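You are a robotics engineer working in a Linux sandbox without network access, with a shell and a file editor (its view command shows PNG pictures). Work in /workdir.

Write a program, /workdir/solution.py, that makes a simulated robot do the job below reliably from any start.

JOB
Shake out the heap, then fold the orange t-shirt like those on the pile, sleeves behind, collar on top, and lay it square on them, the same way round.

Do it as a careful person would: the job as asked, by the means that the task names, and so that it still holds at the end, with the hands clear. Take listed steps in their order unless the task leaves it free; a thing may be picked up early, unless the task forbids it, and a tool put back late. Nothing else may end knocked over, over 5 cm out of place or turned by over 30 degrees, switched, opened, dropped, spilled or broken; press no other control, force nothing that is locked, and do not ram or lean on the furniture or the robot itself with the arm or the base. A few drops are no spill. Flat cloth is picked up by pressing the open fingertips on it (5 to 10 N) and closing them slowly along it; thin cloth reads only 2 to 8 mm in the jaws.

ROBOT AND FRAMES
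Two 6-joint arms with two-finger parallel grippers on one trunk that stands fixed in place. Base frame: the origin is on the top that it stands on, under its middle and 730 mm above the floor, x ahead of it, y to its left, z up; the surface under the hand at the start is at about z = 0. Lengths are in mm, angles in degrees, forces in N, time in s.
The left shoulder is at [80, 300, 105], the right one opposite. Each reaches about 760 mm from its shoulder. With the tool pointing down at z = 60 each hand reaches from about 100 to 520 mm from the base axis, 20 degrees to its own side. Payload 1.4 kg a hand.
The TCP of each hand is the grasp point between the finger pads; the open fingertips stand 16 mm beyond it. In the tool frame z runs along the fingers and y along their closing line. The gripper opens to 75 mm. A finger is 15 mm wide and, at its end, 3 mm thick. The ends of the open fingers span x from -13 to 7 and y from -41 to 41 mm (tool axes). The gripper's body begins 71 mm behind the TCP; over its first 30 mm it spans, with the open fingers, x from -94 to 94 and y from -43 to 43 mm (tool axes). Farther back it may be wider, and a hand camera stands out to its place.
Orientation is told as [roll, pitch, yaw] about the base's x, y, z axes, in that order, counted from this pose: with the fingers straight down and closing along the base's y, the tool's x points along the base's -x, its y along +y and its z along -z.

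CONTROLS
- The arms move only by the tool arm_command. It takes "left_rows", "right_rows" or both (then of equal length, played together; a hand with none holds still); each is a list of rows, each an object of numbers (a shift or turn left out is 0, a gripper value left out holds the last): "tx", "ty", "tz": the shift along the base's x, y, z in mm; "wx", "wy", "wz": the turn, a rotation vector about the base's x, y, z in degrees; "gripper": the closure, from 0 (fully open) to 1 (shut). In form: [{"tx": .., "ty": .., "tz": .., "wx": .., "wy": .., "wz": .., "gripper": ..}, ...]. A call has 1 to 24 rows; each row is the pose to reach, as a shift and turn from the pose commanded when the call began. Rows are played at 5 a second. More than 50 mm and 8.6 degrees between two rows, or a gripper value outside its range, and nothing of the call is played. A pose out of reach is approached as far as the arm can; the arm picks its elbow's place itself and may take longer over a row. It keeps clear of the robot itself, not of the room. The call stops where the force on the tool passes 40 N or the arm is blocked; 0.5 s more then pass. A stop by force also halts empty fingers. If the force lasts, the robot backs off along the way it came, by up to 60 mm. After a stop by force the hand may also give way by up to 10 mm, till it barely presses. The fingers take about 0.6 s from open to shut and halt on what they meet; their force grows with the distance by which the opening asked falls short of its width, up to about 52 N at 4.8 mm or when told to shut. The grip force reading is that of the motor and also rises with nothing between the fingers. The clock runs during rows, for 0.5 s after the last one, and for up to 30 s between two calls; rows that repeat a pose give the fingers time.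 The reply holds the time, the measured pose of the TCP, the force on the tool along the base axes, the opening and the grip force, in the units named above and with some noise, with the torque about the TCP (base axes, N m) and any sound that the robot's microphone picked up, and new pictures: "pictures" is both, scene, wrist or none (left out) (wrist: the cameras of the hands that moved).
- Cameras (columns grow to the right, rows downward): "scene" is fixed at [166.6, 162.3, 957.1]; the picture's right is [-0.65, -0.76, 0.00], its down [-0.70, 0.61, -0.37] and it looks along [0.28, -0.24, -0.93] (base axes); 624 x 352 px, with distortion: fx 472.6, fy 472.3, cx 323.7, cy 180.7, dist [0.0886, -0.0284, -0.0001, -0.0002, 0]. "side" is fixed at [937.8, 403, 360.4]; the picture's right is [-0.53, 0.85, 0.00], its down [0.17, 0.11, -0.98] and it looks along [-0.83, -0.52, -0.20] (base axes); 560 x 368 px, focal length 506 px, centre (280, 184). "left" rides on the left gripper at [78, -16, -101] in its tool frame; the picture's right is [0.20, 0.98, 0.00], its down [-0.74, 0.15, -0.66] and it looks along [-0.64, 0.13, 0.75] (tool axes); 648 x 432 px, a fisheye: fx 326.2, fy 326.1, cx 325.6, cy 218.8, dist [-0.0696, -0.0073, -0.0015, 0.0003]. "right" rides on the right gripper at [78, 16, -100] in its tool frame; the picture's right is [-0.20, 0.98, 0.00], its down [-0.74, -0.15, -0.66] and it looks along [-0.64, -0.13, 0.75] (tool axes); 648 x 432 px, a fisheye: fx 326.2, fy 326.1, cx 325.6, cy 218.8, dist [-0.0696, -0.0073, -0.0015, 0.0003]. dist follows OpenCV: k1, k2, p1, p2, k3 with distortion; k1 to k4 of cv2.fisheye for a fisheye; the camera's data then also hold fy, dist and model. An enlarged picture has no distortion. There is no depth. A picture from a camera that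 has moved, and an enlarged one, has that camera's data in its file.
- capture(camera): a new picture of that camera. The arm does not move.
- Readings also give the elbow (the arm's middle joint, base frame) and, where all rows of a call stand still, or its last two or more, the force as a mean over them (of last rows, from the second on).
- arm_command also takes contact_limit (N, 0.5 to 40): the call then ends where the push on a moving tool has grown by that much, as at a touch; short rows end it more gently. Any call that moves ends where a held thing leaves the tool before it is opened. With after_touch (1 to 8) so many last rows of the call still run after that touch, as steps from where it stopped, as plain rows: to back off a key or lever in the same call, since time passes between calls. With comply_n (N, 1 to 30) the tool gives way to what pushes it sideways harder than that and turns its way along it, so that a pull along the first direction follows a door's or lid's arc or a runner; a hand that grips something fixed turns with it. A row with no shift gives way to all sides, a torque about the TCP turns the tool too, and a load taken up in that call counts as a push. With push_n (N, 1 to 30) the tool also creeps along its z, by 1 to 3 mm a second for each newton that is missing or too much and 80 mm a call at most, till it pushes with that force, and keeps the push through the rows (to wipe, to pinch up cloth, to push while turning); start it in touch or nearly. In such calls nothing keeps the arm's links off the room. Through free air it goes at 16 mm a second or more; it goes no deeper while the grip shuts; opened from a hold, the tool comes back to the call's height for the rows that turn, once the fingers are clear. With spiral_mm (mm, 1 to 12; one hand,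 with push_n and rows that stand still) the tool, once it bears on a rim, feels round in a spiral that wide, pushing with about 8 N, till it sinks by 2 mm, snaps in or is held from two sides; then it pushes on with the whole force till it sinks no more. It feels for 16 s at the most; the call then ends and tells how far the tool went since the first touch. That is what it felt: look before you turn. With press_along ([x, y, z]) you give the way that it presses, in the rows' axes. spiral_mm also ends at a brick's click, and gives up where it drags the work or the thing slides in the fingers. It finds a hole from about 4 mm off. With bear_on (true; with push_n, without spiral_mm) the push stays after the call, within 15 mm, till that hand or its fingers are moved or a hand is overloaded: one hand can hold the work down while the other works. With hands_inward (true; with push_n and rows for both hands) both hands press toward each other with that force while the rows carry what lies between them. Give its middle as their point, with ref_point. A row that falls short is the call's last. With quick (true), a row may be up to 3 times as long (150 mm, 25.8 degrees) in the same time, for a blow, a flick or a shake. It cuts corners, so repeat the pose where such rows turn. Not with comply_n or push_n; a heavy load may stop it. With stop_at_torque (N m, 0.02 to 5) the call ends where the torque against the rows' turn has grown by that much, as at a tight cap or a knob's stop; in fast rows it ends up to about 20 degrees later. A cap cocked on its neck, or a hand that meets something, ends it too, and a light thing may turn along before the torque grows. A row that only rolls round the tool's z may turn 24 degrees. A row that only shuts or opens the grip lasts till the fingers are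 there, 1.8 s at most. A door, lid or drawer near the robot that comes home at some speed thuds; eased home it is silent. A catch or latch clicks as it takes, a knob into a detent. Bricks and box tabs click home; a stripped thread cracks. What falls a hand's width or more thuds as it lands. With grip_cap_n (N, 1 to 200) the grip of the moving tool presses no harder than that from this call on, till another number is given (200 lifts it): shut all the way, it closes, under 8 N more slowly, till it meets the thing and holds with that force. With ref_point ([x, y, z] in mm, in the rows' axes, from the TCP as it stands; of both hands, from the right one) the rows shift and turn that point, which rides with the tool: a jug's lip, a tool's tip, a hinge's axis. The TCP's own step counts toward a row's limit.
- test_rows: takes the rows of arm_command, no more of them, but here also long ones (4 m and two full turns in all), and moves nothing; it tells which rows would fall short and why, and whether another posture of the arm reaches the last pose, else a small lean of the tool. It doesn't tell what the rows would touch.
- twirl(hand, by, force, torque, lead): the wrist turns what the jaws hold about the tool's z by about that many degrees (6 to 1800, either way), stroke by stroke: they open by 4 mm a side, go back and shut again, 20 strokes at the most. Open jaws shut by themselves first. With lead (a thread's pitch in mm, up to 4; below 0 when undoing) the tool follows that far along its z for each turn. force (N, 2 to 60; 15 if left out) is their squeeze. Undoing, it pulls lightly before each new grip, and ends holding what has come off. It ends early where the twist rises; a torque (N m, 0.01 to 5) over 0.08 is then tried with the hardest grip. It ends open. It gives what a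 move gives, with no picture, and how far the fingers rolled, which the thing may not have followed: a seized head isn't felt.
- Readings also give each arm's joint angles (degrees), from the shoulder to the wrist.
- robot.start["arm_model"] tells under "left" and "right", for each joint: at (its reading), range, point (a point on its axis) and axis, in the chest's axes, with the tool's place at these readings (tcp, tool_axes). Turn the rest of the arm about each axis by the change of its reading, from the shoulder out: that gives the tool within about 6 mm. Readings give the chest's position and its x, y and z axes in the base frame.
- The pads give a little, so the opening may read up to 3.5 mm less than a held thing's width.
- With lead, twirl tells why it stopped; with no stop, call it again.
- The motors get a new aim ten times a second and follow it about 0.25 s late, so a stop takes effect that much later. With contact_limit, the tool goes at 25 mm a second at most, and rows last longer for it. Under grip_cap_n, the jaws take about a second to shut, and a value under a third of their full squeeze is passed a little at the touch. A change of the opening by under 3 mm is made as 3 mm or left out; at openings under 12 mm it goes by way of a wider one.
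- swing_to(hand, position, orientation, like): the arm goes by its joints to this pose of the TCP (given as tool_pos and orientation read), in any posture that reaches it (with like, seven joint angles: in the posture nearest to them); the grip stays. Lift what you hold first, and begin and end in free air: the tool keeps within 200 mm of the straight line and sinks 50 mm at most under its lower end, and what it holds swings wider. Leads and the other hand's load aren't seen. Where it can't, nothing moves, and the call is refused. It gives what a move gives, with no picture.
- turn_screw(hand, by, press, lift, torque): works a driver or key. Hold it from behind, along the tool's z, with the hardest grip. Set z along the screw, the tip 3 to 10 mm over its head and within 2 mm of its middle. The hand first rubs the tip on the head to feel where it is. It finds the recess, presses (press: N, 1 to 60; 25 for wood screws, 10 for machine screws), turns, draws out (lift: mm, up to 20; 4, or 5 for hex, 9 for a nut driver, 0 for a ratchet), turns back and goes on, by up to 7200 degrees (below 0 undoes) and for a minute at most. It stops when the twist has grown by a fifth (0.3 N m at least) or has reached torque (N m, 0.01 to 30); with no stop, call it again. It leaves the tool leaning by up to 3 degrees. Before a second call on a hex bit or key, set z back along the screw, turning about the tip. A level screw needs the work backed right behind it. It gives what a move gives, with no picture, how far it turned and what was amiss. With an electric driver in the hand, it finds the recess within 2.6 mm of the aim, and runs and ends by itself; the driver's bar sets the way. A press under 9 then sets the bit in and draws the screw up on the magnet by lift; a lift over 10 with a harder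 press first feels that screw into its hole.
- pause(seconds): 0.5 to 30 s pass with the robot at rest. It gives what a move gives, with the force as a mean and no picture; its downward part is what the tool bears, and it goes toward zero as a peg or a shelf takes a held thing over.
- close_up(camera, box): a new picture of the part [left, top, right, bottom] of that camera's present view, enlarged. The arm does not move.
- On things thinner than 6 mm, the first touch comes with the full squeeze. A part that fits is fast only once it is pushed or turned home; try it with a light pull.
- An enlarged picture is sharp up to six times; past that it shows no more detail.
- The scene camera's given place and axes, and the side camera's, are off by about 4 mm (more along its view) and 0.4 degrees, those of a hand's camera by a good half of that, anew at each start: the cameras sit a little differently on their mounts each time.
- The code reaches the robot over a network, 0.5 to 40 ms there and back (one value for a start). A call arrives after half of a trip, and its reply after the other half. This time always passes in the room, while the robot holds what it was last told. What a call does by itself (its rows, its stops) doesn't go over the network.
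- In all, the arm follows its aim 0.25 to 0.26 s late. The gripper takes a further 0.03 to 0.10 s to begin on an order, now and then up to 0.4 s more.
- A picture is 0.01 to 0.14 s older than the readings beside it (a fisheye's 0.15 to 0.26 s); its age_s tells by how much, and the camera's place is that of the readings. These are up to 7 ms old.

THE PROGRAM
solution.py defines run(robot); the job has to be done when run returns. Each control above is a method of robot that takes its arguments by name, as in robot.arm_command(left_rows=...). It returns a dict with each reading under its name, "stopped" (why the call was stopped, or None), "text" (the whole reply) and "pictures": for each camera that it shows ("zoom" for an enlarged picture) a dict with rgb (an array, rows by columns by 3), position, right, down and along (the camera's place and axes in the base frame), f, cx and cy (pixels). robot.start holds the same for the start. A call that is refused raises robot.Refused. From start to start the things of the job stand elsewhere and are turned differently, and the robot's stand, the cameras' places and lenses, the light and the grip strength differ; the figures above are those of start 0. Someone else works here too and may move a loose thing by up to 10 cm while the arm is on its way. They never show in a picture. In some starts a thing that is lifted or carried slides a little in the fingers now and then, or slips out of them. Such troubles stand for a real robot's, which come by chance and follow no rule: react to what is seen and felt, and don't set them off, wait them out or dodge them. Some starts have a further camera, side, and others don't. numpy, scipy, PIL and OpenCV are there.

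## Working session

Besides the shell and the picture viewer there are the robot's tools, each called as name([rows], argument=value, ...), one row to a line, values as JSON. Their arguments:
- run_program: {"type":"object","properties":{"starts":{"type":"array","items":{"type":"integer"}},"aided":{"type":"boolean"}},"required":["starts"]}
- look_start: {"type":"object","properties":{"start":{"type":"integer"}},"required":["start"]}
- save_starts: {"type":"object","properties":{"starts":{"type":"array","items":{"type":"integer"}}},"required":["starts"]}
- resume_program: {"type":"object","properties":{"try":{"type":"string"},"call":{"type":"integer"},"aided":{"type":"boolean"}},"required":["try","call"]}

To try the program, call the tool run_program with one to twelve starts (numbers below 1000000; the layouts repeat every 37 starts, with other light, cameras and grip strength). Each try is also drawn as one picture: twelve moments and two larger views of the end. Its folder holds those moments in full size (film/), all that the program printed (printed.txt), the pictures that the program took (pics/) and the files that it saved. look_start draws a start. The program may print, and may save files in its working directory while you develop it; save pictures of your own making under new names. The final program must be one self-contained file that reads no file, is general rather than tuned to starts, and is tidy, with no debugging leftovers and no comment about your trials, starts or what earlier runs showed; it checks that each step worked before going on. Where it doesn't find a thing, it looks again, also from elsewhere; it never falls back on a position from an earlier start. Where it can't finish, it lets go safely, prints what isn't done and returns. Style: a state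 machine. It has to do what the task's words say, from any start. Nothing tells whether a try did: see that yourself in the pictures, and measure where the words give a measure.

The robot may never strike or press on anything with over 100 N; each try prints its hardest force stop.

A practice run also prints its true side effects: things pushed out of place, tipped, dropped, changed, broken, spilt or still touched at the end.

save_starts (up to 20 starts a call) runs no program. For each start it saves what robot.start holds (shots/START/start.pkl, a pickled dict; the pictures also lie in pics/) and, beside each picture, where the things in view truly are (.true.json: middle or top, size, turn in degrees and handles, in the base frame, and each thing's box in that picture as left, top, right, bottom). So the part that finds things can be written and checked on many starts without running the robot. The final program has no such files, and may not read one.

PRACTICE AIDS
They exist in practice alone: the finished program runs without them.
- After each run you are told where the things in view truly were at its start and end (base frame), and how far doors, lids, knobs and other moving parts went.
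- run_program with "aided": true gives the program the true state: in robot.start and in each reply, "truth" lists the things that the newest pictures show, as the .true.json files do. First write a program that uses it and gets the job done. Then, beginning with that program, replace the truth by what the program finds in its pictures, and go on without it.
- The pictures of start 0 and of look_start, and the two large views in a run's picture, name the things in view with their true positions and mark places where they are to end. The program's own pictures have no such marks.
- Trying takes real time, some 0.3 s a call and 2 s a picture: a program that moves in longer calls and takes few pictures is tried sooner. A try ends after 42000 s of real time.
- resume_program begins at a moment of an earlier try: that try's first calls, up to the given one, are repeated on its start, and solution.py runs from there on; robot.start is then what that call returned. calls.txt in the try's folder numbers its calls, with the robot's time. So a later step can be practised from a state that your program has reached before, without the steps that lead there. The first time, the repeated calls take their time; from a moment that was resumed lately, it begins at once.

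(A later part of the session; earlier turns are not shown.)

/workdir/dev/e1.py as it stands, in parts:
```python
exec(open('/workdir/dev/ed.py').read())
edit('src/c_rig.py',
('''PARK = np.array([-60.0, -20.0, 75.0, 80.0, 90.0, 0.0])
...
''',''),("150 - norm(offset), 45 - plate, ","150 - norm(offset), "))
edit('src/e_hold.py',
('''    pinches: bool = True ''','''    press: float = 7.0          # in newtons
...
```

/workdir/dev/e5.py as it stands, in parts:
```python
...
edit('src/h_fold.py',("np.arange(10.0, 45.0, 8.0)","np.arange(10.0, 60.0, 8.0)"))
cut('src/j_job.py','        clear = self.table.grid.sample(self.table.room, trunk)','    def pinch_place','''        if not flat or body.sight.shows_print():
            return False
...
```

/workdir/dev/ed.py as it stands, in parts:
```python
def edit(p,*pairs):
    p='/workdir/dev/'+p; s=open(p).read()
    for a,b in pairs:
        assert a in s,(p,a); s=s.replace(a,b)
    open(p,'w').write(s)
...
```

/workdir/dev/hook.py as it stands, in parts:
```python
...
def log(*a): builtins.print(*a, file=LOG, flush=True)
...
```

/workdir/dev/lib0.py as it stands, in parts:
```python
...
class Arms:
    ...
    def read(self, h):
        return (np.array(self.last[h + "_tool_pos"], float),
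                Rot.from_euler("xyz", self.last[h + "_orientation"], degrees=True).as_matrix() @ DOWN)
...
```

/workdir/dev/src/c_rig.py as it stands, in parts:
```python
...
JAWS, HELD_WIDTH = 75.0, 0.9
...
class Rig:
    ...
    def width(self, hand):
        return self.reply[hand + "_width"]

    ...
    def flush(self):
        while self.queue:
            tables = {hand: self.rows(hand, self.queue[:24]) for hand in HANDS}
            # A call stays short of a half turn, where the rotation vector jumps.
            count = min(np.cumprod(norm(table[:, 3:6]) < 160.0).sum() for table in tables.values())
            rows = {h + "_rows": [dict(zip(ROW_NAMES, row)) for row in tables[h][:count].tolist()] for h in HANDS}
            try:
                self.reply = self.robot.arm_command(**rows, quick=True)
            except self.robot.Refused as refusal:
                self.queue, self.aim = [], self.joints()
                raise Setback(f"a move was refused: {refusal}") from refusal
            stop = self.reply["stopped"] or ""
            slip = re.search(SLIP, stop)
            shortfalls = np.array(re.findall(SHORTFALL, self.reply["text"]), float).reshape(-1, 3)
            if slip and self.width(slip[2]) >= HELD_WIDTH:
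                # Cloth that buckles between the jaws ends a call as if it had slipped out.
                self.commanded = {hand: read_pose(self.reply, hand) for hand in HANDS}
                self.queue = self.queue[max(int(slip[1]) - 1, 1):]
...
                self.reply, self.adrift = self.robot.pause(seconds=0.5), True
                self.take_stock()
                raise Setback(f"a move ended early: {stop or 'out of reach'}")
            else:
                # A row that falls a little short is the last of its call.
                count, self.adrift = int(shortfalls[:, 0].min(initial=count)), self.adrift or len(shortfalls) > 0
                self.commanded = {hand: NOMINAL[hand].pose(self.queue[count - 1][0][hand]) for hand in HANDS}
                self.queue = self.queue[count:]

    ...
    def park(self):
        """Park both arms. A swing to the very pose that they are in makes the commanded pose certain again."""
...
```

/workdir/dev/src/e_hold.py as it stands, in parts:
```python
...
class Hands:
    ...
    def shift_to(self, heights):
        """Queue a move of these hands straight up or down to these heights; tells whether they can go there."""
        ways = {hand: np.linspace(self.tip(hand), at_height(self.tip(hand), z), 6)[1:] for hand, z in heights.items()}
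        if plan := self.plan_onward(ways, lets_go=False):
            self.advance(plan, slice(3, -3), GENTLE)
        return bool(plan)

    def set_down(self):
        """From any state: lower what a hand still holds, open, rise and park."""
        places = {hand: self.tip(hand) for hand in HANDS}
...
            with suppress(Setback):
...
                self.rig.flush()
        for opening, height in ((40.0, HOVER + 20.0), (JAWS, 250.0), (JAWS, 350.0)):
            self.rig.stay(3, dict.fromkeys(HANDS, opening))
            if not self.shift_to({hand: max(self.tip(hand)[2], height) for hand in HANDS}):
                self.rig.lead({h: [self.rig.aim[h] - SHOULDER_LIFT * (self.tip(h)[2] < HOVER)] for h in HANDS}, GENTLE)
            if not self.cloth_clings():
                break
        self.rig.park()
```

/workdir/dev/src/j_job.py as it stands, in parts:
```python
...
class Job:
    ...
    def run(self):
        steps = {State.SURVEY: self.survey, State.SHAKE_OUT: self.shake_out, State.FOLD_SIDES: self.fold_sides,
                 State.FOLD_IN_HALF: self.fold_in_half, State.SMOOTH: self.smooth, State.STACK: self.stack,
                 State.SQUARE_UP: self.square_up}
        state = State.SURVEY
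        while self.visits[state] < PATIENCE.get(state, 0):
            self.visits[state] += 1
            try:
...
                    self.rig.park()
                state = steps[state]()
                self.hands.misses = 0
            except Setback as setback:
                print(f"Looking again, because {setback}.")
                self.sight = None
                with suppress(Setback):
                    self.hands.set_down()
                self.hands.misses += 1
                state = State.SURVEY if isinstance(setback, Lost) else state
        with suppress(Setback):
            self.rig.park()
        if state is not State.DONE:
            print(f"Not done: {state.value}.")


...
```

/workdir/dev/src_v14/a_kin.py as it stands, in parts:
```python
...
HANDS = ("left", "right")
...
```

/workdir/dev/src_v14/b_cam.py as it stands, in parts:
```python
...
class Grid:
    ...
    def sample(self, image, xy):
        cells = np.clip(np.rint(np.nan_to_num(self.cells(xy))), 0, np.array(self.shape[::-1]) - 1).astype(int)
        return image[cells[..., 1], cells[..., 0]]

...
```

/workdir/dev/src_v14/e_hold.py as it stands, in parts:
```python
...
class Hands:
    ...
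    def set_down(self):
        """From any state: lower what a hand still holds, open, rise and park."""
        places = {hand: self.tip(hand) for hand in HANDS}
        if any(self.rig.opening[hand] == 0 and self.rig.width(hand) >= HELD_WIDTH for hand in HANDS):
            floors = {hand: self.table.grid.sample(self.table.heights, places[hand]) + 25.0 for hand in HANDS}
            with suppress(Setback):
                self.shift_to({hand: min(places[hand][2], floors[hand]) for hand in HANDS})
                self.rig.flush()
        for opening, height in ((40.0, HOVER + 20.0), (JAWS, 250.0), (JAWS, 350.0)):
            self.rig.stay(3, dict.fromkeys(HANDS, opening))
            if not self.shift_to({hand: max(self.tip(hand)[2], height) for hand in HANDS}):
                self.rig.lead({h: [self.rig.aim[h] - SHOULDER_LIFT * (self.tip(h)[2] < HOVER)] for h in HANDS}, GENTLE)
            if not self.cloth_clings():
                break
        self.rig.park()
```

```bash
cd /workdir/dev; cat > /tmp/e2.py <<'EOF'
from ed import *
edit('src/c_rig.py',
('''r"\\(row (\\d+): [^;]*; short by''','''r"\\(row (\\d+): .*?short by'''),
('> [2.0, 6.0]','> [4.0, 6.0]'))
edit('src/e_hold.py',
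('''        if any(self.rig.opening[hand] == 0 and self.rig.width(hand) >= HELD_WIDTH for hand in HANDS):
            floors = {hand: self.table.grid.sample(self.table.heights, places[hand]) + 25.0 for hand in HANDS}
            with suppress(Setback):
                self.shift_to({hand: min(places[hand][2], floors[hand]) for hand in HANDS})
''','''        if holding := [hand for hand in HANDS if self.rig.opening[hand] == 0 and self.rig.width(hand) >= HELD_WIDTH]:
            floors = {hand: self.table.grid.sample(self.table.heights, places[hand]) + 25.0 for hand in holding}
            with suppress(Setback):
                self.shift_to({hand: min(places[hand][2], floors.get(hand, np.inf)) for hand in HANDS})
'''))
edit('src/j_job.py',
('''                state = steps[state]()
                self.hands.misses = 0
''','''                if self.rig.adrift:
                    self.rig.park()
                state = steps[state]()
                self.hands.misses = 0
'''))
EOF
PYTHONPATH=. python3 /tmp/e2.py; sed -n 88,120p src/c_rig.py; cat src/d_look.py; cat src/f_spread.py
```

```text
        return np.c_[p - origin, turns, [1.0 - opening[hand] / JAWS for _, opening in steps]]

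    def flush(self):
        while self.queue:
            tables = {hand: self.rows(hand, self.queue[:24]) for hand in HANDS}
            # A call stays short of a half turn, where the rotation vector jumps.
            count = min(np.cumprod(norm(table[:, 3:6]) < 160.0).sum() for table in tables.values())
            rows = {h + "_rows": [dict(zip(ROW_NAMES, row)) for row in tables[h][:count].tolist()] for h in HANDS}
            try:
                self.reply = self.robot.arm_command(**rows, quick=True)
            except self.robot.Refused as refusal:
                self.queue, self.aim = [], self.joints()
                raise Setback(f"a move was refused: {refusal}") from refusal
            stop = self.reply["stopped"] or ""
            slip = re.search(SLIP, stop)
            shortfalls = np.array(re.findall(SHORTFALL, self.reply["text"]), float).reshape(-1, 3)
            if slip and self.width(slip[2]) >= HELD_WIDTH:
                # Cloth that buckles between the jaws ends a call as if it had slipped out.
                self.commanded = {hand: read_pose(self.reply, hand) for hand in HANDS}
                self.queue = self.queue[max(int(slip[1]) - 1, 1):]
            elif stop or (shortfalls[:, 1:] > [4.0, 6.0]).any():
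                self.reply, self.adrift = self.robot.pause(seconds=0.5), True
                self.take_stock()
                raise Setback(f"a move ended early: {stop or 'out of reach'}")
            else:
                # A row that falls a little short is the last of its call.
                count, self.adrift = int(shortfalls[:, 0].min(initial=count)), self.adrift or len(shortfalls) > 0
                self.commanded = {hand: NOMINAL[hand].pose(self.queue[count - 1][0][hand]) for hand in HANDS}
                self.queue = self.queue[count:]

    def gaps(self, pairs):
        """For pairs of postures: each arm's height, gap to the robot and outreach, and the gap between the arms."""
        balls = [self.arms[hand].balls(pairs[:, i]) for i, hand in enumerate(HANDS)]
# ---------------------------------------------------------------- looking

# Postures from which a hand's camera sees the marks and, between them, everything within the arm's reach.
SURVEY = np.array([
    [8, 23, 35, 67, 77, -109], [38, -10, 111, 76, 145, -95], [38, -36, 130, 76, 143, -77],
    [1, -29, 126, 70, 138, -91], [-67, -19, 118, 71, 130, -63], [-106, -26, 107, 77, 132, -107],
    [-111, -41, 99, 76, 100, 109], [-47, -30, 97, 80, 21, 108], [-25, -41, 131, 71, 23, 80],
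    [-4, -17, 94, 63, 81, 106], [26, 13, 105, -2, 24, 107], [44, 4, 102, -14, 24, 104],
    [58, 13, 76, 80, 84, 93], [42, -4, 107, 78, 34, 73], [39, -17, 110, 78, 57, 28],
    [46, 23, 53, 77, 76, -49], [51, 16, 71, 60, 60, -62]], float)


def redness(tint):
    return tint[..., 0] - tint[..., 1]


def blueness(tint):
    return tint[..., 2] - tint[..., 1]


def is_table(tint):
    return (np.abs(redness(tint)) < 0.11) & (np.abs(blueness(tint)) < 0.13) & (tint[..., 1] > -0.9)


def is_orange(tint):
    return (redness(tint) > 0.46) & (blueness(tint) < -0.1)


def is_blue(tint):
    return blueness(tint) - redness(tint) > 0.3


def disc(radius):
    return cv2.getStructuringElement(cv2.MORPH_ELLIPSE, (2 * radius + 1,) * 2)


def opened(mask, radius):
    return cv2.morphologyEx(mask.astype(np.uint8), cv2.MORPH_OPEN, disc(radius)) > 0


def closed(mask, radius):
    return cv2.morphologyEx(mask.astype(np.uint8), cv2.MORPH_CLOSE, disc(radius)) > 0


def depth_in(mask, step):
    """Distance from a mask's border, positive inside."""
    inner, outer = (cv2.distanceTransform(m.astype(np.uint8), cv2.DIST_L2, 5) for m in (mask, ~mask))
    return np.where(mask, inner - 0.5, 0.5 - outer) * step


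class Mosaic:
    """Several views laid on one level patch. Colours are tints: logarithms relative to the table's colour."""

    def __init__(self, eyes, views, grid, z):
        self.grid = grid
        pictures, self.details = map(np.array, zip(*(grid.picture(eyes.rig, view, z) for view in views)))
        self.tints = np.log(pictures + 4.0) - np.array([eyes.table_colour[v.hand] for v in views])[:, None, None]
        self.seen = self.details.max(0) > 0.1
        weights = self.details ** 6 + 1e-20
        self.tint = (self.tints * weights[..., None]).sum(0) / weights.sum(0)[..., None]

    def share(self, test):
        return (test(self.tints) * self.details ** 2).sum(0) / ((self.details ** 2).sum(0) + 1e-9) * self.seen

    def mask(self, test):
        """Where all good views agree on the colour; this leaves out what a raised thing only hides."""
        return (test(self.tints) | (self.details < 0.55 * self.details.max(0))).all(0) & self.seen


class Eyes:
    """Chooses where to look from, and takes the views."""

    def __init__(self, rig):
        self.rig, self.table_colour = rig, {}
        self.postures = rig.random.uniform([-130, -45, 35, -50, 18, -110], [160, 70, 150, 83, 162, 110], (45000, 6))
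        arm = rig.arms["left"]
        balls, (origins, axes) = arm.balls(self.postures), rig.cameras["left"].place(arm, self.postures)
        high = ((balls[:, FROM_ELBOW, 2] - BALL_RADII[FROM_ELBOW]).min(1) > 175) & (origins[:, 2] > 330)
        looking_down = axes[:, 2, 2] < -0.3
        beside_mast = (np.hypot(np.maximum(balls[..., 0], 0.0), balls[..., 1]) - BALL_RADII).min(1)
        clear = (own_gap(balls) > 50) & (beside_mast > 100) & (outreach(self.postures) > 55)
        self.postures = self.postures[high & looking_down & clear & (balls[..., 1].min(1) > -100)]

    def survey(self, hand, jitter=0.0):
        postures = np.clip(SURVEY + self.rig.random.uniform(-jitter, jitter, SURVEY.shape), JOINT_LOW, JOINT_HIGH)
        return [self.rig.photograph(hand, q) for q in postures]

    def learn_colours(self, views):
        grid = Grid([[0.0, -180.0], [260.0, 180.0]], 0.0, 6.0)
        for hand in HANDS:
            pictures = [grid.picture(self.rig, view, 0.0) for view in views if view.hand == hand]
            colours = np.log(np.concatenate([rgb[detail > 0] for rgb, detail in pictures]) + 4.0)
            self.table_colour[hand] = np.median(colours - colours[:, 1:2], 0) + np.median(colours[:, 1])

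    def prospects(self, points):
        """For each hand and posture and each point: the size of a pixel there, and the slope of the line of sight."""
        sizes, slopes = [], []
        for hand in HANDS:
            origins, _, margins = sighting(self.rig, hand, {hand: self.postures, OTHER[hand]: PARK}, points)
            away = points - origins[:, None]
            size = norm(away) ** 2 / -away[..., 2] / self.rig.cameras[hand].focal[0]
            sizes.append(np.where(margins > 8, size, 30.0))
            slopes.append(away[..., :2] / -away[..., 2:])
        return np.concatenate(sizes), np.concatenate(slopes)

    def photograph(self, prospect):
        hand, posture = divmod(int(prospect), len(self.postures))
        return self.rig.photograph(HANDS[hand], self.postures[posture])

    def look(self, points, count, z=0.0):
        """Views that show edges of any direction at these points sharply, and not from behind."""
        sizes, slopes = self.prospects(at_height(points, z))
        behind = np.maximum(slopes @ heading(np.arange(0.0, 360.0, 90.0)).T, 0.0)
        blurs, chosen = (2.0 * sizes[..., None] + 8.0 * behind).reshape(len(sizes), -1), [0] * count
        for i in list(range(count)) * 2:
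            others = blurs[chosen[:i] + chosen[i + 1:]].min(0, initial=60.0)
            chosen[i] = np.minimum(blurs, others).sum(1).argmin()
        return [self.photograph(prospect) for prospect in sorted(set(chosen))]

    def look_down(self, edge, outward, z):
        """A view from straight over an edge, in which what stands out shows alike at every height."""
        sizes, slopes = self.prospects(at_height(np.vstack([edge + shift * outward for shift in (-50.0, 50.0)]), z))
        return self.photograph((sizes.mean(1) + 8.0 * np.abs(slopes.mean(1) @ outward + 0.05)).argmin())


# ---------------------------------------------------------------- the table

PILE_TOP = 50.0


class Table:
    """Where the table is free for the shirt, and how high a hand has to stay elsewhere."""

    def __init__(self):
        self.grid = Grid([[-620.0, -980.0], [900.0, 980.0]], 0.0, 6.0)
        self.bare = np.zeros(self.grid.shape, bool)
        self.heights, self.awkward_lanes = None, []
        self.inland = self.clearance = self.room = None     # distances from the edge, from things, and from anything

    def chart(self, eyes, views):
        mosaic = Mosaic(eyes, views, self.grid, 0.0)
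        bare = mosaic.share(lambda tint: is_table(tint) | is_orange(tint)) > 0.3
        if self.inland is None:
            border = self.grid.outline(opened(mosaic.share(is_table) > 0.5, 3))
            if border is None:
                raise Setback("the table is not in sight")
            self.inland = depth_in(self.grid.hull(border), self.grid.step)
            self.bare = bare
        self.bare = np.where(mosaic.details.max(0) > 0.42, bare, self.bare) & (self.inland > 0)
        plates = (np.abs(np.abs(self.grid.points - [60.0, 0.0]) - [0.0, 300.0]) < [40.0, 104.0]).all(-1)
        free = opened(closed(self.bare | plates, 2), 2)
        self.room = depth_in(free & ~plates, self.grid.step)
        self.clearance = depth_in((free | (self.inland < 20)) & ~plates, self.grid.step)
        by_pile = depth_in(opened(mosaic.share(is_blue) > 0.6, 3), self.grid.step) > -75.0
        heights = np.select([self.inland < -80, free | (self.inland < 10), by_pile], [150.0, 0.0, PILE_TOP - 4.0], 66.0)
        self.heights = cv2.dilate(heights, disc(5))
        return mosaic

    def has_changed(self, sight):
        """Whether something stands beside the shirt where the table was bare."""
        strange = sight.mosaic.mask(lambda tint: (np.abs(redness(tint) - blueness(tint)) > 0.3) & ~is_orange(tint))
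        was_bare = self.grid.sample(self.room, sight.grid.points) > 25.0
        return opened(strange & was_bare & (sight.depth < -20.0), 6).any()


# ---------------------------------------------------------------- shaking out

SHAKE_HEIGHT, HANG_HEIGHT = 490.0, 425.0


@dataclass
class Lane:
    """A strip of table along which the hanging shirt is drawn toward the robot."""
    end: np.ndarray
    bearing: float
    run: float

    def place(self, hand, span, out, z):
        along = heading(self.bearing)
        return at_height(self.end + np.multiply.outer(out, along) + NOMINAL[hand].side * span / 2 * left_of(along), z)


def footprint(lengths, half_width, weight):
    """Where laid cloth will lie: how far out from the held edge, how far aside, and how much it matters."""
    return [[out, aside, weight] for out in lengths for aside in (-half_width, 0.0, half_width)]


LOOSE_SHAPE = np.array(footprint((0, 120, 250), 150.0, 1.0) + footprint([340], 60.0, 0.3))
FLAT_SHAPE = np.array(footprint((0, 70, 140, 355), 150.0, 1.5) + footprint([392], 60.0, 0.8)
                      + footprint((230, 300), 232.0, 1.2) + footprint([330], 195.0, 0.8))
EDGE_SHAPE = np.array(footprint([-15], 155.0, 4.0) + footprint((100, 200), 150.0, 0.5))


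def rate_edges(table, bearings, shape, step):
    """Places and bearings for a held edge, each with a cost for what the cloth would lie on."""
    ends = Grid([[90.0, -390.0], [330.0, 390.0]], 0.0, step).spots
    ends, bearings = np.repeat(ends, len(bearings), 0), np.tile(bearings, len(ends))
    spots = ends[:, None] + shape[:, :1] * heading(bearings)[:, None] + shape[:, 1:2] * heading(bearings + 90)[:, None]
    lack = np.maximum((45.0 - table.clearance) / 25.0, (20.0 - table.inland) / 25.0).clip(min=0.0)
    return ends, bearings, table.grid.sample(lack, spots) ** 2 @ shape[:, 2]


def find_lanes(table, span, shape):
    """Lanes, best first, for cloth of this shape that is held by this span."""
    ends, bearings, costs = rate_edges(table, np.linspace(-48.0, 48.0, 17), shape, 10.0)
    along, aside, runs = heading(bearings), heading(bearings + 90), np.full(len(ends), 450.0)
    for arm in NOMINAL.values():
        hand = ends + arm.side * span / 2 * aside
        offset = hand - arm.foot[:2]
        cramped = [150 - norm(offset), 135 - norm(hand), 45 - table.grid.sample(table.room, hand)]
        edge = ends[:, None] + np.linspace(-135, 135, 7)[:, None] * aside[:, None]
        for distance in (norm(edge - arm.foot[:2]).min(1), norm(edge).min(1)):
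            cramped += [150 - distance, 0.3 * (180 - distance)]
        costs += (np.maximum(cramped, 0.0) ** 2).sum(0) / 50.0
        reach = np.sqrt(np.maximum(665.0 ** 2 - (offset * aside).sum(1) ** 2, 0))
        runs = np.minimum(runs, reach - (offset * along).sum(1))
        shoulder = norm(ends + 360.0 * along + arm.side * 66.0 * aside - arm.foot[:2])
        costs += (np.maximum(shoulder - 560.0, 0.0) / 70.0) ** 2 + (np.maximum(shoulder - 635.0, 0.0) / 8.0) ** 2
    costs += ((450.0 - runs) / 25.0) ** 2 + (bearings / 60.0) ** 2
    for lane in table.awkward_lanes:
        costs += 5.0 * np.exp(-(norm(ends - lane.end) / 40.0) ** 2 - ((bearings - lane.bearing) / 12.0) ** 2)
    for _ in range(4):
        i = costs.argmin()
        yield Lane(ends[i], bearings[i], runs[i])
        costs[(norm(ends - ends[i]) < 25) & (np.abs(bearings - bearings[i]) < 20)] = np.inf


def lay_down(lane, hand, span):
    share = np.linspace(1.0, 0.0, 9)
    return lane.place(hand, span, lane.run * share, 10.0 + (HANG_HEIGHT - 10.0) * share ** 1.25)


def facing_of(points):
    """The bearing square to the line between the left hand's point and the right hand's."""
    return wrap(angle(points[0] - points[1]) - 90.0)


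def abreast(points, middles, facings, span, toe_in=0.0, **manner):
    """Strokes for both hands, which start at these points and then keep this span about a common way.

    The lines in which the hands close are turned toward each other by toe_in.
    """
    aside = at_height(np.reshape(span, (-1, 1)) / 2 * heading(facings + 90.0), 0.0)
    manner.setdefault("wipe", at_height(-22.0 * heading(facings[-1]), 2.0))
    return {hand: Stroke(np.vstack([point, (middles + side * aside)[1:]]), facings - side * toe_in, **manner)
            for hand, side, point in zip(HANDS, (1, -1), points)}


def plan_spread(hands, points, span, shape):
    """A plan to take the shirt at two points (left hand, right hand), lift it over a lane and lay it along it."""
    share, middle, apart = np.linspace(0.0, 1.0, 7), np.mean(points, 0)[:2], norm(points[0] - points[1])
    for lane in find_lanes(hands.table, span, shape):
        lift = at_height(between([middle, lane.place("left", 0.0, 0.6 * lane.run, 0.0)[:2]], share),
                         between([points[:, 2].max() + 70.0, SHAKE_HEIGHT], share ** 0.7))
        middles = np.vstack([at_height(middle, 0.0), lift, lay_down(lane, "left", 0.0)])
        facings = np.pad(between([facing_of(points), lane.bearing], share), (1, 9), "edge")
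        spans = np.r_[apart, apart - 16.0 * share, [span] * 9]
        plan = hands.plan(abreast(points, middles, facings, spans))
        if plan:
            return plan, lane
    return None


def plan_swap(hands, points):
    """A plan to lay the held edge down with one end behind the other, so that the hands can change places."""
    ends, bearings, costs = rate_edges(hands.table, [-90.0, -80.0, -70.0, 70.0, 80.0, 90.0], EDGE_SHAPE, 15.0)
    span, middle = min(norm(points[0] - points[1]), 260.0), np.mean(points, 0)[:2]
    for i in np.argsort(costs + (norm(ends - [310.0, 0.0]) / 40.0) ** 2)[:60:3]:
        along = heading(bearings[i])
        keys = [[*middle, 70.0, facing_of(points)], [*ends[i] + 110.0 * along + [60.0, 0.0], 450.0, bearings[i] / 2],
                [*ends[i] + 170.0 * along, 220.0, bearings[i]], [*ends[i], 10.0, bearings[i]]]
        way = np.vstack([[*middle, 0.0, facing_of(points)], dense(keys, 5)])
        eased = np.interp(np.arange(len(way)), [0, 2], [1.0, 0.0])
        plan = hands.plan(abreast(points, way[:, :3], way[:, 3], span + eased * (norm(points[0] - points[1]) - span)))
        if plan and plan_spread(hands, at_height([plan[h].stroke.way[-1] for h in HANDS[::-1]], 0.0), span, FLAT_SHAPE):
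            return plan, Lane(ends[i], bearings[i], 250.0)
    return None


def spread(hands, plan, lane, span, sweep=False):
    """Lift the pinched shirt, draw it taut or to this span, shake it and lay it down."""
    def aloft(width, moves, pace):
        outs, heights = np.add(moves, [0.6 * lane.run, SHAKE_HEIGHT]).T
        ways = {hand: lane.place(hand, width, outs, heights) for hand in HANDS}
        onward = hands.plan_onward(ways, lane.bearing, lets_go=False)
        for i in range(len(moves) if onward else 0):
            hands.advance(onward, slice(3 + i, 4 + i), pace)
        return onward

    hands.advance(plan, slice(3, 4), STEADY)
    hands.advance(plan, slice(4, 10), 70.0)
    while True:
        hands.check_hold(plan)
        width = norm(hands.tip("left") - hands.tip("right"))
        pull = (hands.rig.lag("left") - hands.rig.lag("right"))[:2] @ heading(lane.bearing + 90.0)
        if pull > 24.0 or width > span - 1.0 or not aloft(min(width + 36.0, span), [(0, 0)], STEADY):
            break
    width -= 1.5 * max(pull - 16.0, 0.0)
    aloft(width, [(-50, -80), (40, 0), (-50, -80), (40, 0)], FLICK)
    if sweep:
        aloft(width, [(-120, -30), (-120, -110), (-60, -200), (30, -290), (130, -330), (130, -200), (110, -30)], 70.0)
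    for shift, narrowing in itertools.product((0.0, 30.0, 60.0), (0.0, 30.0)):
        moved = replace(lane, end=lane.end + shift * heading(lane.bearing), run=lane.run - 1.5 * shift)
        ways = {hand: lay_down(moved, hand, width - narrowing) for hand in HANDS}
        if onward := hands.plan_onward(ways, lane.bearing, wipe=plan["left"].stroke.wipe):
            plan = onward
            break
    hands.advance(plan, slice(-12, -11), 70.0)
    hands.advance(plan, slice(-11, -3), STEADY)
    hands.check_hold(plan)
    hands.let_go(plan)


def swings(hand, start, end):
    """Ways between two points round a hand's own foot: a wide one, and one that passes inside the mast."""
    foot = NOMINAL[hand].foot[:2]
    ends = np.array([start[:2], end[:2]]) - foot
    for radius in (norm(ends).mean(), 175.0):
        radii = between([norm(ends[0]), radius, radius, norm(ends[1])], np.linspace(0, 3, 9))
        places = foot + radii[:, None] * heading(np.linspace(*angle(ends), 9))
        yield at_height(places, np.linspace(start[2], end[2], 9))[1:-1]


def plan_fetch(hands, hand, point, lane):
    """A plan to lift the shirt by one point and draw it across the lane, where both hands reach it."""
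    foot, middle = NOMINAL[hand].foot[:2], min(0.45 * lane.run, 170.0)
    aloft = foot + unit(point[:2] - foot) * np.clip(norm(point[:2] - foot), 210.0, 450.0)
    raised = np.linspace(point, at_height(aloft, HANG_HEIGHT), 7)
    laid = np.linspace(lane.place(hand, -200.0, middle, SHAKE_HEIGHT), lane.place(hand, 300.0, middle, 25.0), 7)
    for swing in swings(hand, raised[-1], laid[0]):
        way = np.vstack([raised, swing, laid])
        over_table = hands.table.grid.sample(hands.table.inland, way).min() > 20.0
        if plan := over_table and hands.plan({hand: Stroke(way, NOMINAL[hand].bearing(way) + 90.0)}):
            return plan
    return None
```

```bash
cd /workdir; for s in runs/096_start*; do echo "== $s"; grep -h "^PILE\|OVERHANG\|^PACKET" $s/log.txt | tail -9 | cut -c1-170; done
```

```text
== runs/096_start263
PILE [-116, 261] 92.1 ('truth at', [-2, 2], -0.1)
PACKET [392, 166] 151.2 [227, 168] short 2 fill 0.92
PACKET [392, 166] 150.9 [226, 168] short 2 fill 0.92
PILE [-117, 261] 91.6 ('truth at', [-2, 1], 0.4)
OVERHANG far,left,near,right [-8, 2, 5, -7] b [4, 4, 8, 3] skew -1 fill 0.86 collar 12 3.7 sh 15 cr 0.09 flaw 0.71 True 94.0
== runs/096_start265
PILE [120, -529] 173.0 ('truth at', [-5, 4], -1.0)
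PACKET [437, -178] 213.5 [226, 178] short -7 fill 0.90
PACKET [437, -179] 212.9 [225, 177] short -6 fill 0.91
PILE [120, -529] 171.8 ('truth at', [-6, 3], 0.2)
OVERHANG far,left,near,right [-10, -12, -13, 12] b [5, 5, 9, 2] skew 6 fill 0.78 collar -1 5.3 sh 35 cr 0.12 flaw 1.41 True 117.0
OVERHANG far,left,near,right [-6, 9, 5, -3] b [5, 4, 14, 3] skew 5 fill 0.79 collar 9 3.8 sh 31 cr 0.09 flaw 1.26 True 101.0
OVERHANG far,left,near,right [11, 12, -4, -4] b [2, 5, 13, 5] skew 1 fill 0.81 collar 9 2.9 sh 9 cr 0.10 flaw 0.95 True 99.0
OVERHANG far,left,near,right [5, -3, -3, 11] b [2, 3, 15, 2] skew 2 fill 0.84 collar 7 2.9 sh 19 cr 0.10 flaw 0.81 True 96.0
== runs/096_start267
PILE [424, 156] 8.9 ('truth at', [-3, -1], -0.9)
OVERHANG far,left,near,right [-8, 11, 2, 1] b [8, 8, 9, 20] skew -9 fill 0.71 collar 4 5.6 sh -9 cr 0.21 flaw 1.44 True 104.0
OVERHANG far,left,near,right [-10, -3, 5, 4] b [6, 8, 11, 10] skew -4 fill 0.76 collar -3 5.2 sh -11 cr 0.12 flaw 1.19 True 94.0
OVERHANG far,left,near,right [17, -5, -19, 5] b [12, 5, 2, 8] skew -5 fill 0.80 collar 1 8.3 sh -36 cr 0.15 flaw 1.03 True 85.0
OVERHANG far,left,near,right [20, -13, -28, 4] b [5, 2, 2, 1] skew 1 fill 0.86 collar -1 7.8 sh -36 cr 0.17 flaw 1.12 True 90.0
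OVERHANG far,left,near,right [17, 6, -27, -1] b [6, 2, 2, 1] skew -5 fill 0.83 collar -1 7.7 sh -27 cr 0.15 flaw 1.08 True 91.0
PACKET [392, -229] 201.3 [196, 184] short 43 fill 0.91
PACKET [329, -282] 187.3 [221, 221] short 32 fill 0.73
PACKET [321, -308] 175.7 [225, 198] short 35 fill 0.80
== runs/096_start270
PILE [401, 146] -1.0 ('truth at', [-1, -2], -1.0)
PACKET [402, -216] 187.1 [211, 180] short -22 fill 0.91
PACKET [400, -216] 185.9 [212, 187] short -20 fill 0.90
PACKET [400, -217] 185.7 [213, 187] short -20 fill 0.90
PILE [397, 145] 0.8 ('truth at', [3, -1], -2.8)
OVERHANG far,left,near,right [-7, 8, -11, -12] b [1, 3, 2, 2] skew 1 fill 0.86 collar -2 6.2 sh -22 cr 0.13 flaw 0.77 True 94.0
== runs/096_start272
OVERHANG far,left,near,right [15, 7, -9, 7] b [2, 4, 14, 6] skew 2 fill 0.80 collar -4 4.3 sh -12 cr 0.23 flaw 1.01 True 89.0
OVERHANG far,left,near,right [14, 7, -10, 18] b [1, 3, 16, 9] skew 3 fill 0.79 collar -11 2.8 sh -6 cr 0.17 flaw 1.05 True 86.0
PACKET [477, -185] 211.7 [221, 216] short -10 fill 0.87
PACKET [477, -184] 212.1 [222, 216] short -10 fill 0.86
PACKET [434, -185] 206.2 [219, 170] short -0 fill 0.90
PACKET [434, -185] 206.2 [219, 170] short -0 fill 0.90
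PILE [480, 205] -23.3 ('truth at', [-3, 0], -2.7)
OVERHANG far,left,near,right [-18, 3, 2, -23] b [1, 5, 7, 3] skew 1 fill 0.87 collar 19 5.2 sh 1 cr 0.15 flaw 0.91 True 102.0
OVERHANG far,left,near,right [-14, -1, 4, 1] b [1, 4, 11, 7] skew 3 fill 0.83 collar 6 4.4 sh 5 cr 0.11 flaw 0.85 True 93.0
== runs/096_start278
PILE [460, 242] -2.0 ('truth at', [0, -2], -2.0)
PACKET [447, -129] 219.3 [226, 180] short -2 fill 0.92
PACKET [446, -129] 219.5 [226, 180] short -2 fill 0.92
PILE [461, 241] -1.7 ('truth at', [-1, -1], -2.3)
OVERHANG far,left,near,right [1, 4, 2, -11] b [1, 6, 8, 3] skew 2 fill 0.89 collar -3 4.3 sh -4 cr 0.13 flaw 0.54 True 94.0
== runs/096_start280
PACKET [426, -223] 207.4 [221, 196] short 2 fill 0.90
PILE [443, 194] 8.4 ('truth at', [-1, 0], -1.4)
PACKET [429, -223] 205.0 [223, 190] short 9 fill 0.90
PILE [443, 193] 8.6 ('truth at', [-1, 0], -1.6)
PACKET [437, -278] 172.3 [217, 188] short 13 fill 0.90
PACKET [439, -280] 171.3 [220, 191] short 12 fill 0.89
PACKET [439, -280] 171.3 [220, 191] short 12 fill 0.89
PILE [443, 194] 7.8 ('truth at', [-1, -1], -0.8)
OVERHANG far,left,near,right [-5, 1, 5, 13] b [2, 3, 7, 12] skew -3 fill 0.85 collar 9 3.0 sh 2 cr 0.15 flaw 0.83 True 89.0
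== runs/096_start283
PILE [464, 231] 13.2 ('truth at', [-3, 0], -1.2)
PACKET [435, -189] 202.2 [227, 184] short -10 fill 0.95
PACKET [435, -189] 201.9 [227, 184] short -10 fill 0.95
PILE [464, 233] 13.4 ('truth at', [-3, -1], -1.4)
OVERHANG far,left,near,right [0, 16, 5, -14] b [1, 6, 7, 3] skew -0 fill 0.90 collar -0 3.0 sh -5 cr 0.14 flaw 0.63 True 90.0
== runs/096_start284
PILE [-153, 181] 147.8 ('truth at', [-4, -2], -0.8)
PACKET [423, 147] 146.1 [212, 176] short 3 fill 0.89
PACKET [418, 147] 146.2 [215, 175] short 6 fill 0.90
PACKET [418, 147] 146.2 [214, 175] short 6 fill 0.90
PILE [-152, 180] 148.7 ('truth at', [-3, -2], -1.7)
OVERHANG far,left,near,right [-23, 8, -5, 2] b [2, 5, 9, 8] skew 2 fill 0.83 collar 6 2.3 sh 23 cr 0.07 flaw 1.14 True 104.0
OVERHANG far,left,near,right [4, 5, -20, 2] b [1, 2, 12, 9] skew 2 fill 0.83 collar 8 1.9 sh 5 cr 0.11 flaw 0.86 True 94.0
== runs/096_start291
PACKET [194, -11] 163.4 [208, 178] short 51 fill 0.77
PACKET [363, 86] 198.3 [218, 178] short -2 fill 0.95
PACKET [363, 84] 197.8 [217, 178] short -2 fill 0.95
PILE [-63, 480] 57.7 ('truth at', [-2, -1], -0.7)
PACKET [366, 20] 162.9 [215, 181] short 5 fill 0.93
PACKET [363, 22] 163.2 [219, 183] short 3 fill 0.93
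PACKET [363, 22] 163.1 [219, 183] short 3 fill 0.93
PILE [-63, 480] 58.2 ('truth at', [-2, -2], -1.2)
OVERHANG far,left,near,right [-2, -5, 1, -1] b [5, 1, 13, 3] skew 3 fill 0.83 collar -4 3.9 sh 16 cr 0.20 flaw 0.84 True 95.0
== runs/096_start293
OVERHANG far,left,near,right [4, 21, 5, 2] b [6, 8, 9, 2] skew 7 fill 0.81 collar -7 2.2 sh -0 cr 0.12 flaw 0.93 True 87.0
OVERHANG far,left,near,right [-1, 15, 4, 11] b [2, 4, 10, 2] skew 6 fill 0.83 collar -10 2.4 sh -10 cr 0.12 flaw 1.01 True 84.0
PACKET [414, -217] 206.6 [215, 191] short 5 fill 0.88
PACKET [321, -247] 214.6 [209, 193] short 16 fill 0.87
PACKET [318, -243] 219.1 [208, 191] short 15 fill 0.88
PILE [483, 174] -12.3 ('truth at', [-1, 2], -0.7)
OVERHANG far,left,near,right [-6, 22, 8, -13] b [5, 9, 10, 1] skew 2 fill 0.84 collar -10 4.2 sh -1 cr 0.12 flaw 0.90 True 89.0
OVERHANG far,left,near,right [-4, 12, 5, 12] b [1, 8, 11, 5] skew 5 fill 0.81 collar -17 2.3 sh -3 cr 0.12 flaw 0.94 True 89.0
OVERHANG far,left,near,right [-5, 18, 7, 3] b [2, 7, 12, 1] skew 2 fill 0.85 collar -13 2.9 sh -4 cr 0.15 flaw 0.83 True 94.0
== runs/096_start294
PACKET [368, -231] 189.2 [200, 192] short -1 fill 0.90
PACKET [367, -231] 189.8 [200, 192] short -2 fill 0.90
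PILE [326, 159] 24.1 ('truth at', [-1, -1], -0.1)
PACKET [411, 216] 214.0 [214, 178] short -11 fill 0.74
OVERHANG far,left,near,right [-4, 13, -17, -8] b [2, 21, 2, 7] skew 1 fill 0.80 collar -4 5.6 sh -4 cr 0.29 flaw 1.43 True 101.0
OVERHANG far,left,near,right [-3, -5, -22, 12] b [2, 15, 1, 5] skew 4 fill 0.78 collar -15 4.1 sh -5 cr 0.17 flaw 1.08 True 106.0
OVERHANG far,left,near,right [-2, -7, -23, 15] b [3, 20, 1, 8] skew 5 fill 0.72 collar -14 4.2 sh -9 cr 0.30 flaw 1.39 True 103.0
OVERHANG far,left,near,right [-8, 28, -11, -10] b [8, 12, 1, 4] skew 5 fill 0.78 collar -11 3.9 sh -10 cr 0.17 flaw 1.10 True 98.0
OVERHANG far,left,near,right [2, 19, -11, -10] b [10, 2, 2, 7] skew 2 fill 0.83 collar -6 3.8 sh -25 cr 0.19 flaw 0.83 True 98.0
```

```bash
cd /workdir; cat > dev/t59.py <<'EOF'
import glob,re,sys,numpy as np,ast
rows=[]
for d in sorted(glob.glob('/workdir/runs/0[89][0-9]_start*')):
    try: L=open(d+'/log.txt').read().split('\n')
    except: continue
    pile=None; fresh=False; two=False
    for i,l in enumerate(L):
        if l.startswith('PILE'):
            m=re.match(r"PILE \[(-?\d+), (-?\d+)\] (-?[\d.]+) \('truth at', \[(-?\d+), (-?\d+)\], (-?[\d.]+)",l)
            if m: pile=list(map(float,m.groups()))
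        if l.startswith('PINCH'): two=l.count("('")==2
        if l.startswith('PACKET'): pk=l
        if l.startswith('STATE stack -> SQUARE_UP'): fresh=True
        if l.startswith('OVERHANG') and fresh and pile:
            fresh=False
            o=ast.literal_eval(re.search(r'\[.*?\]',l)[0]); 
            lk=next((x for x in L[i:i+4] if x.startswith('LACKS')),'')
            print(d[-12:],'2h' if two else '1h',pile,o,'lat %.1f lon %.1f'%((o[1]-o[3])/2,(o[0]-o[2])/2),re.search(r'skew.*flaw [\d.]+',l)[0][:60],lk[-12:])
EOF
python3 dev/t59.py | grep 2h | tail -60 | cut -c1-210
```

```text
089_start186 2h [437.0, 166.0, 8.9, 1.0, 0.0, -0.9] [-8, 1, 1, 7] lat -3.0 lon -4.5 skew -3 fill 0.89 collar -4 3.0 sh -4 cr 0.10 flaw 0.55  [-101, -9])
089_start195 2h [516.0, 102.0, 4.3, 4.0, -1.0, -1.3] [-8, -5, 9, 11] lat -8.0 lon -8.5 skew -1 fill 0.83 collar -17 5.6 sh -5 cr 0.15 flaw 0.91 [-110, -13])
089_start203 2h [337.0, 205.0, 10.2, -3.0, -1.0, -1.2] [0, 11, -5, -4] lat 7.5 lon 2.5 skew -2 fill 0.84 collar 16 1.8 sh -4 cr 0.36 flaw 1.50 , [-96, 24])
089_start205 2h [404.0, 175.0, 6.8, -3.0, -2.0, -0.8] [0, 17, 0, 5] lat 6.0 lon 0.0 skew 2 fill 0.84 collar 11 1.9 sh 2 cr 0.23 flaw 0.97 ], [-96, 7])
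089_start218 2h [513.0, 144.0, -11.6, 1.0, 1.0, -1.4] [-15, 8, 18, 22] lat -7.0 lon -16.5 skew -1 fill 0.85 collar -2 4.4 sh -2 cr 0.15 flaw 1.21  [-117, -3])
094_start148 2h [433.0, 170.0, 19.0, -2.0, -1.0, -1.0] [-1, 23, 6, 4] lat 9.5 lon -3.5 skew -1 fill 0.90 collar -8 5.8 sh -6 cr 0.11 flaw 1.09  [-113, -3])
095_start222 2h [433.0, 171.0, 18.5, -2.0, -2.0, -0.5] [-4, 10, -7, 18] lat -4.0 lon 1.5 skew 1 fill 0.88 collar 13 3.5 sh 4 cr 0.11 flaw 1.13 ], [-99, 6])
095_start229 2h [370.0, 153.0, 1.4, 2.0, 1.0, -1.4] [10, 8, 7, -10] lat 9.0 lon 1.5 skew 2 fill 0.87 collar -8 2.7 sh -1 cr 0.19 flaw 0.79 , [-98, -5])
095_start231 2h [348.0, 276.0, 0.1, -5.0, 1.0, -0.1] [0, 16, 0, 6] lat 5.0 lon 0.0 skew -2 fill 0.87 collar 9 6.3 sh -10 cr 0.19 flaw 0.89 , [-106, 5])
095_start232 2h [517.0, 103.0, 4.6, 5.0, -1.0, -1.6] [-8, 17, 7, 20] lat -1.5 lon -7.5 skew 7 fill 0.77 collar -12 4.9 sh -2 cr 0.14 flaw 1.49 [-108, -21])
095_start255 2h [514.0, 145.0, -12.0, 1.0, 0.0, -1.0] [-15, -12, 7, 19] lat -15.5 lon -11.0 skew 0 fill 0.91 collar -3 4.0 sh -2 cr 0.11 flaw 0.77 [-104, -21])
096_start267 2h [424.0, 156.0, 8.9, -3.0, -1.0, -0.9] [-8, 11, 2, 1] lat 5.0 lon -5.0 skew -9 fill 0.71 collar 4 5.6 sh -9 cr 0.21 flaw 1.44 , [-98, 31])
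096_start270 2h [397.0, 145.0, 0.8, 3.0, -1.0, -2.8] [-7, 8, -11, -12] lat 10.0 lon 2.0 skew 1 fill 0.86 collar -2 6.2 sh -22 cr 0.13 flaw 0.77 ], [-89, 7])
096_start272 2h [474.0, 201.0, -21.6, -2.0, 2.0, -2.4] [7, 22, 6, -19] lat 20.5 lon 0.5 skew 5 fill 0.79 collar 3 4.1 sh -1 cr 0.15 flaw 1.03 ], [-95, 8])
096_start272 2h [480.0, 205.0, -23.3, -3.0, 0.0, -2.7] [-18, 3, 2, -23] lat 13.0 lon -10.0 skew 1 fill 0.87 collar 19 5.2 sh 1 cr 0.15 flaw 0.91 , [-91, 40])
096_start278 2h [461.0, 241.0, -1.7, -1.0, -1.0, -2.3] [1, 4, 2, -11] lat 7.5 lon -0.5 skew 2 fill 0.89 collar -3 4.3 sh -4 cr 0.13 flaw 0.54 , [-102, 8])
096_start280 2h [443.0, 194.0, 7.8, -1.0, -1.0, -0.8] [-5, 1, 5, 13] lat -6.0 lon -5.0 skew -3 fill 0.85 collar 9 3.0 sh 2 cr 0.15 flaw 0.83 , [-103, 1])
096_start283 2h [464.0, 233.0, 13.4, -3.0, -1.0, -1.4] [0, 16, 5, -14] lat 15.0 lon -2.5 skew -0 fill 0.90 collar -0 3.0 sh -5 cr 0.14 flaw 0.63  [-107, 16])
096_start293 2h [476.0, 175.0, -12.9, 0.0, 0.0, -1.1] [-4, 22, 8, -18] lat 20.0 lon -6.0 skew 4 fill 0.85 collar 1 2.6 sh 1 cr 0.16 flaw 0.86 ], [-94, 3])
096_start293 2h [483.0, 174.0, -12.3, -1.0, 2.0, -0.7] [-6, 22, 8, -13] lat 17.5 lon -7.0 skew 2 fill 0.84 collar -10 4.2 sh -1 cr 0.12 flaw 0.90 , [-103, 2])
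096_start294 2h [326.0, 159.0, 24.1, -1.0, -1.0, -0.1] [-4, 13, -17, -8] lat 10.5 lon 6.5 skew 1 fill 0.80 collar -4 5.6 sh -4 cr 0.29 flaw 1.43 ], [-64, 9])
```

```bash
cd /workdir/dev; sed -n 1,150p src/g_shirt.py
```

```text
# ---------------------------------------------------------------- the shirt as seen

def mirrored(half):
    """A line that runs from the right side to the left, given by its left half."""
    half = np.array(half, float)
    return np.vstack([half[:0:-1] * [1.0, -1.0], half])


class Pattern:
    """A stretch of outline, with the cloth on its left, as points on and beside it and their depths in the cloth."""

    def __init__(self, corners, margin=3.0):
        lengths = np.r_[0.0, np.cumsum(norm(np.diff(corners, axis=0)))]
        line = between(corners, np.interp(np.linspace(0, lengths[-1], 60), lengths, np.arange(len(corners))))
        inward = left_of(unit(np.gradient(line, axis=0)))
        self.points = np.vstack([line - margin * inward, line + 3.0 * inward])
        self.depths = np.repeat([-margin, 3.0], len(line))
        self.turn_step = np.degrees(1.0 / norm(line).mean())


# The flat shirt, counted from the middle of its hem toward the collar.
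LENGTH, HALF_WIDTH, WAIST, ARMPIT = 405.0, 152.0, 185.0, 225.0
HALF_STRIP = 72.0       # how far from the middle the sides are folded in
CHEST_LENGTH = 142.0    # from the lower edge of the printed dot to the back of the collar
HOLD = 110.0            # how far from its fold the folded shirt is held
HEM_END = Pattern(mirrored([[0, 0], [0, HALF_WIDTH - 3], [130, HALF_WIDTH]])[::-1], 20.0)
COLLAR_END = Pattern(mirrored([[0, 0], [2, 30], [13, 53], [-1, 78]]))


class Sight:
    """The outline of the largest thing in a mask of a mosaic."""

    def __init__(self, mosaic, mask):
        self.mosaic, self.grid = mosaic, mosaic.grid
        self.outline = self.grid.outline(opened(closed(mask, 3), 1))
        if self.outline is None or len(self.outline) < 120:
            raise Lost("a shirt is not where it was")
        self.mask = self.grid.fill(self.outline)
        self.depth = depth_in(self.mask, self.grid.step)
        self.points = self.grid.points[self.mask]
        self.area = len(self.points) * self.grid.step ** 2
        in_view = depth_in(np.pad(self.mosaic.seen[1:-1, 1:-1], 1), self.grid.step)
        self.whole = (self.grid.sample(in_view, self.outline) < 4.0).sum() < 30

    def within(self, tip, radius=36.0):
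        """A place for a pinch: the middle of the cloth near a point of the outline."""
        return self.points[norm(self.points - tip) < radius].mean(0)

    def tips(self):
        return cv2.approxPolyDP(cv2.convexHull(self.outline.astype(np.float32)), 22.0, True)[:, 0].astype(float)

    def nearest(self, point):
        return self.outline[norm(self.outline - point).argmin()]

    def tip_near(self, point, outward):
        return self.outline[(self.outline @ unit(outward) - 0.5 * norm(self.outline - point)).argmax()]

    def reach(self, frame, asides):
        """How far ahead the cloth reaches in a frame, at each of these distances aside; NaN where there is none."""
        u, v = frame.local(self.outline).T
        return np.array([max(u[np.abs(v - aside) < 3.0], default=np.nan) for aside in asides])

    def midline(self, guess, low, high):
        """The frame along the middle of the cloth within a stretch of a guessed frame."""
        stations = np.linspace(low, high, 12)
        middles = (self.reach(guess.turned(90.0), -stations) - self.reach(guess.turned(-90.0), stations)) / 2
        slope, aside = np.polyfit(stations, np.nan_to_num(middles), 1)
        return Frame(guess.place([0.0, aside]), guess.bearing + np.degrees(np.arctan(slope)))

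    def find(self, pattern, near=None, slack=np.inf):
        """The frame in which a pattern fits the outline best, and the misfit.

        Near a given frame, straying from it by the slack counts like a mm of misfit.
        """
        def misfits(poses):
            spots = poses[..., None, :2] + pattern.points @ turn(2, -poses[..., 2])[..., :2, :2]
            return np.sqrt(np.minimum((self.grid.sample(self.depth, spots) - pattern.depths) ** 2, 900.0).mean(-1))

        def costs(poses):
            return np.hypot(misfits(poses), norm(poses - [*near.origin, near.bearing]) / slack if near else 0.0)

        if near:
            origins, bearings = Grid(near.origin, 54.0, 6.0).spots, near.bearing + np.arange(-24, 25, 6)
        else:
            origins, bearings = self.outline[::5], np.arange(0.0, 360.0, 6.0)
        poses = np.c_[np.repeat(origins, len(bearings), 0), np.tile(bearings, len(origins))]
        poses = poses[np.argsort(costs(poses))[:24]]
        moves = np.array(list(itertools.product((0, -1, 1, -2, 2), repeat=3))) * [1.0, 1.0, pattern.turn_step]
        for step in (3.0, 2.0, 1.0, 0.5):
            poses = poses + step * moves[costs(poses[:, None] + step * moves).argmin(1)]
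        best = poses[costs(poses).argmin()]
        return Frame(best[:2], wrap(best[2])), misfits(best)

    def printed(self):
        """A mask of the light print on the shirt's front: a dot with lettering under it."""
        tint, inner = self.mosaic.tint, self.depth > 8.0
        return inner & (tint[..., 1] > np.median(tint[inner][:, 1]) + 0.35) & ~is_orange(tint - [0.04, 0.0, 0.0])

    def shows_print(self):
        return self.printed().sum() > 100

    def dot(self):
        return self.grid.points[opened(self.printed() & (blueness(self.mosaic.tint) < -0.35), 2)]

    def collar_shortfall(self, frame):
        """By how much the collar, to which a frame leads, falls short of its place beyond the printed dot."""
        if len(self.dot()) < 40:
            return CHEST_LENGTH
        collar = np.median(np.nan_to_num(self.reach(frame, [-25.0, 0.0, 25.0])))
        return CHEST_LENGTH - collar + np.percentile(frame.local(self.dot())[:, 0], 5)

    def creasing(self, zone):
        """How dark the darkest furrows in a zone of the plain cloth are, in the middling view."""
        zone, darkness = zone & (self.depth > 14.0) & (depth_in(self.printed(), self.grid.step) < -8.0), []
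        for tint, detail in zip(self.mosaic.tints, self.mosaic.details):
            seen = zone & (detail > 0) & (depth_in(is_orange(tint - [0.04, 0.0, 0.0]), self.grid.step) > 8.0)
            if seen.sum() > 0.6 * zone.sum():
                light = cv2.GaussianBlur(tint[..., 0].astype(np.float32), (0, 0), 1.0)
                darkness.append(np.percentile(cv2.morphologyEx(light, cv2.MORPH_BLACKHAT, disc(7))[seen], 99))
        return np.median(darkness or 0.0)


def look_at_shirt(eyes, around, z=3.0, colour=is_orange):
    """Look at the place around these points, and further where the shirt goes on beyond what was seen."""
    around, views, count = np.asarray(around, float)[:, :2], [], 3
    for _ in range(3):
        grid = Grid(around, 30.0, 50.0)
        near = depth_in(grid.hull(around), grid.step) > -30
        views += eyes.look(grid.points[near], count, z)
        mosaic = Mosaic(eyes, views, Grid(around, 150.0, 2.0), z)
        sight = Sight(mosaic, mosaic.mask(colour))
        if sight.whole:
            break
        around, count = sight.outline + 40.0 * unit(sight.outline - sight.points.mean(0)), 2
    return sight


@dataclass
class Body:
    """The outstretched shirt: its frame leads from the middle of the hem to the middle of the collar."""
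    sight: Sight
    frame: Frame
    length: float
    collar_misfit: float

    def outermost(self, side, low, high):
        """The point of the outline farthest out on a side (1 left, -1 right) within a stretch, in the body's frame."""
        local = self.frame.local(self.sight.outline)
        return local[np.where((local[:, 0] > low) & (local[:, 0] < high), side * local[:, 1], -np.inf).argmax()]
```

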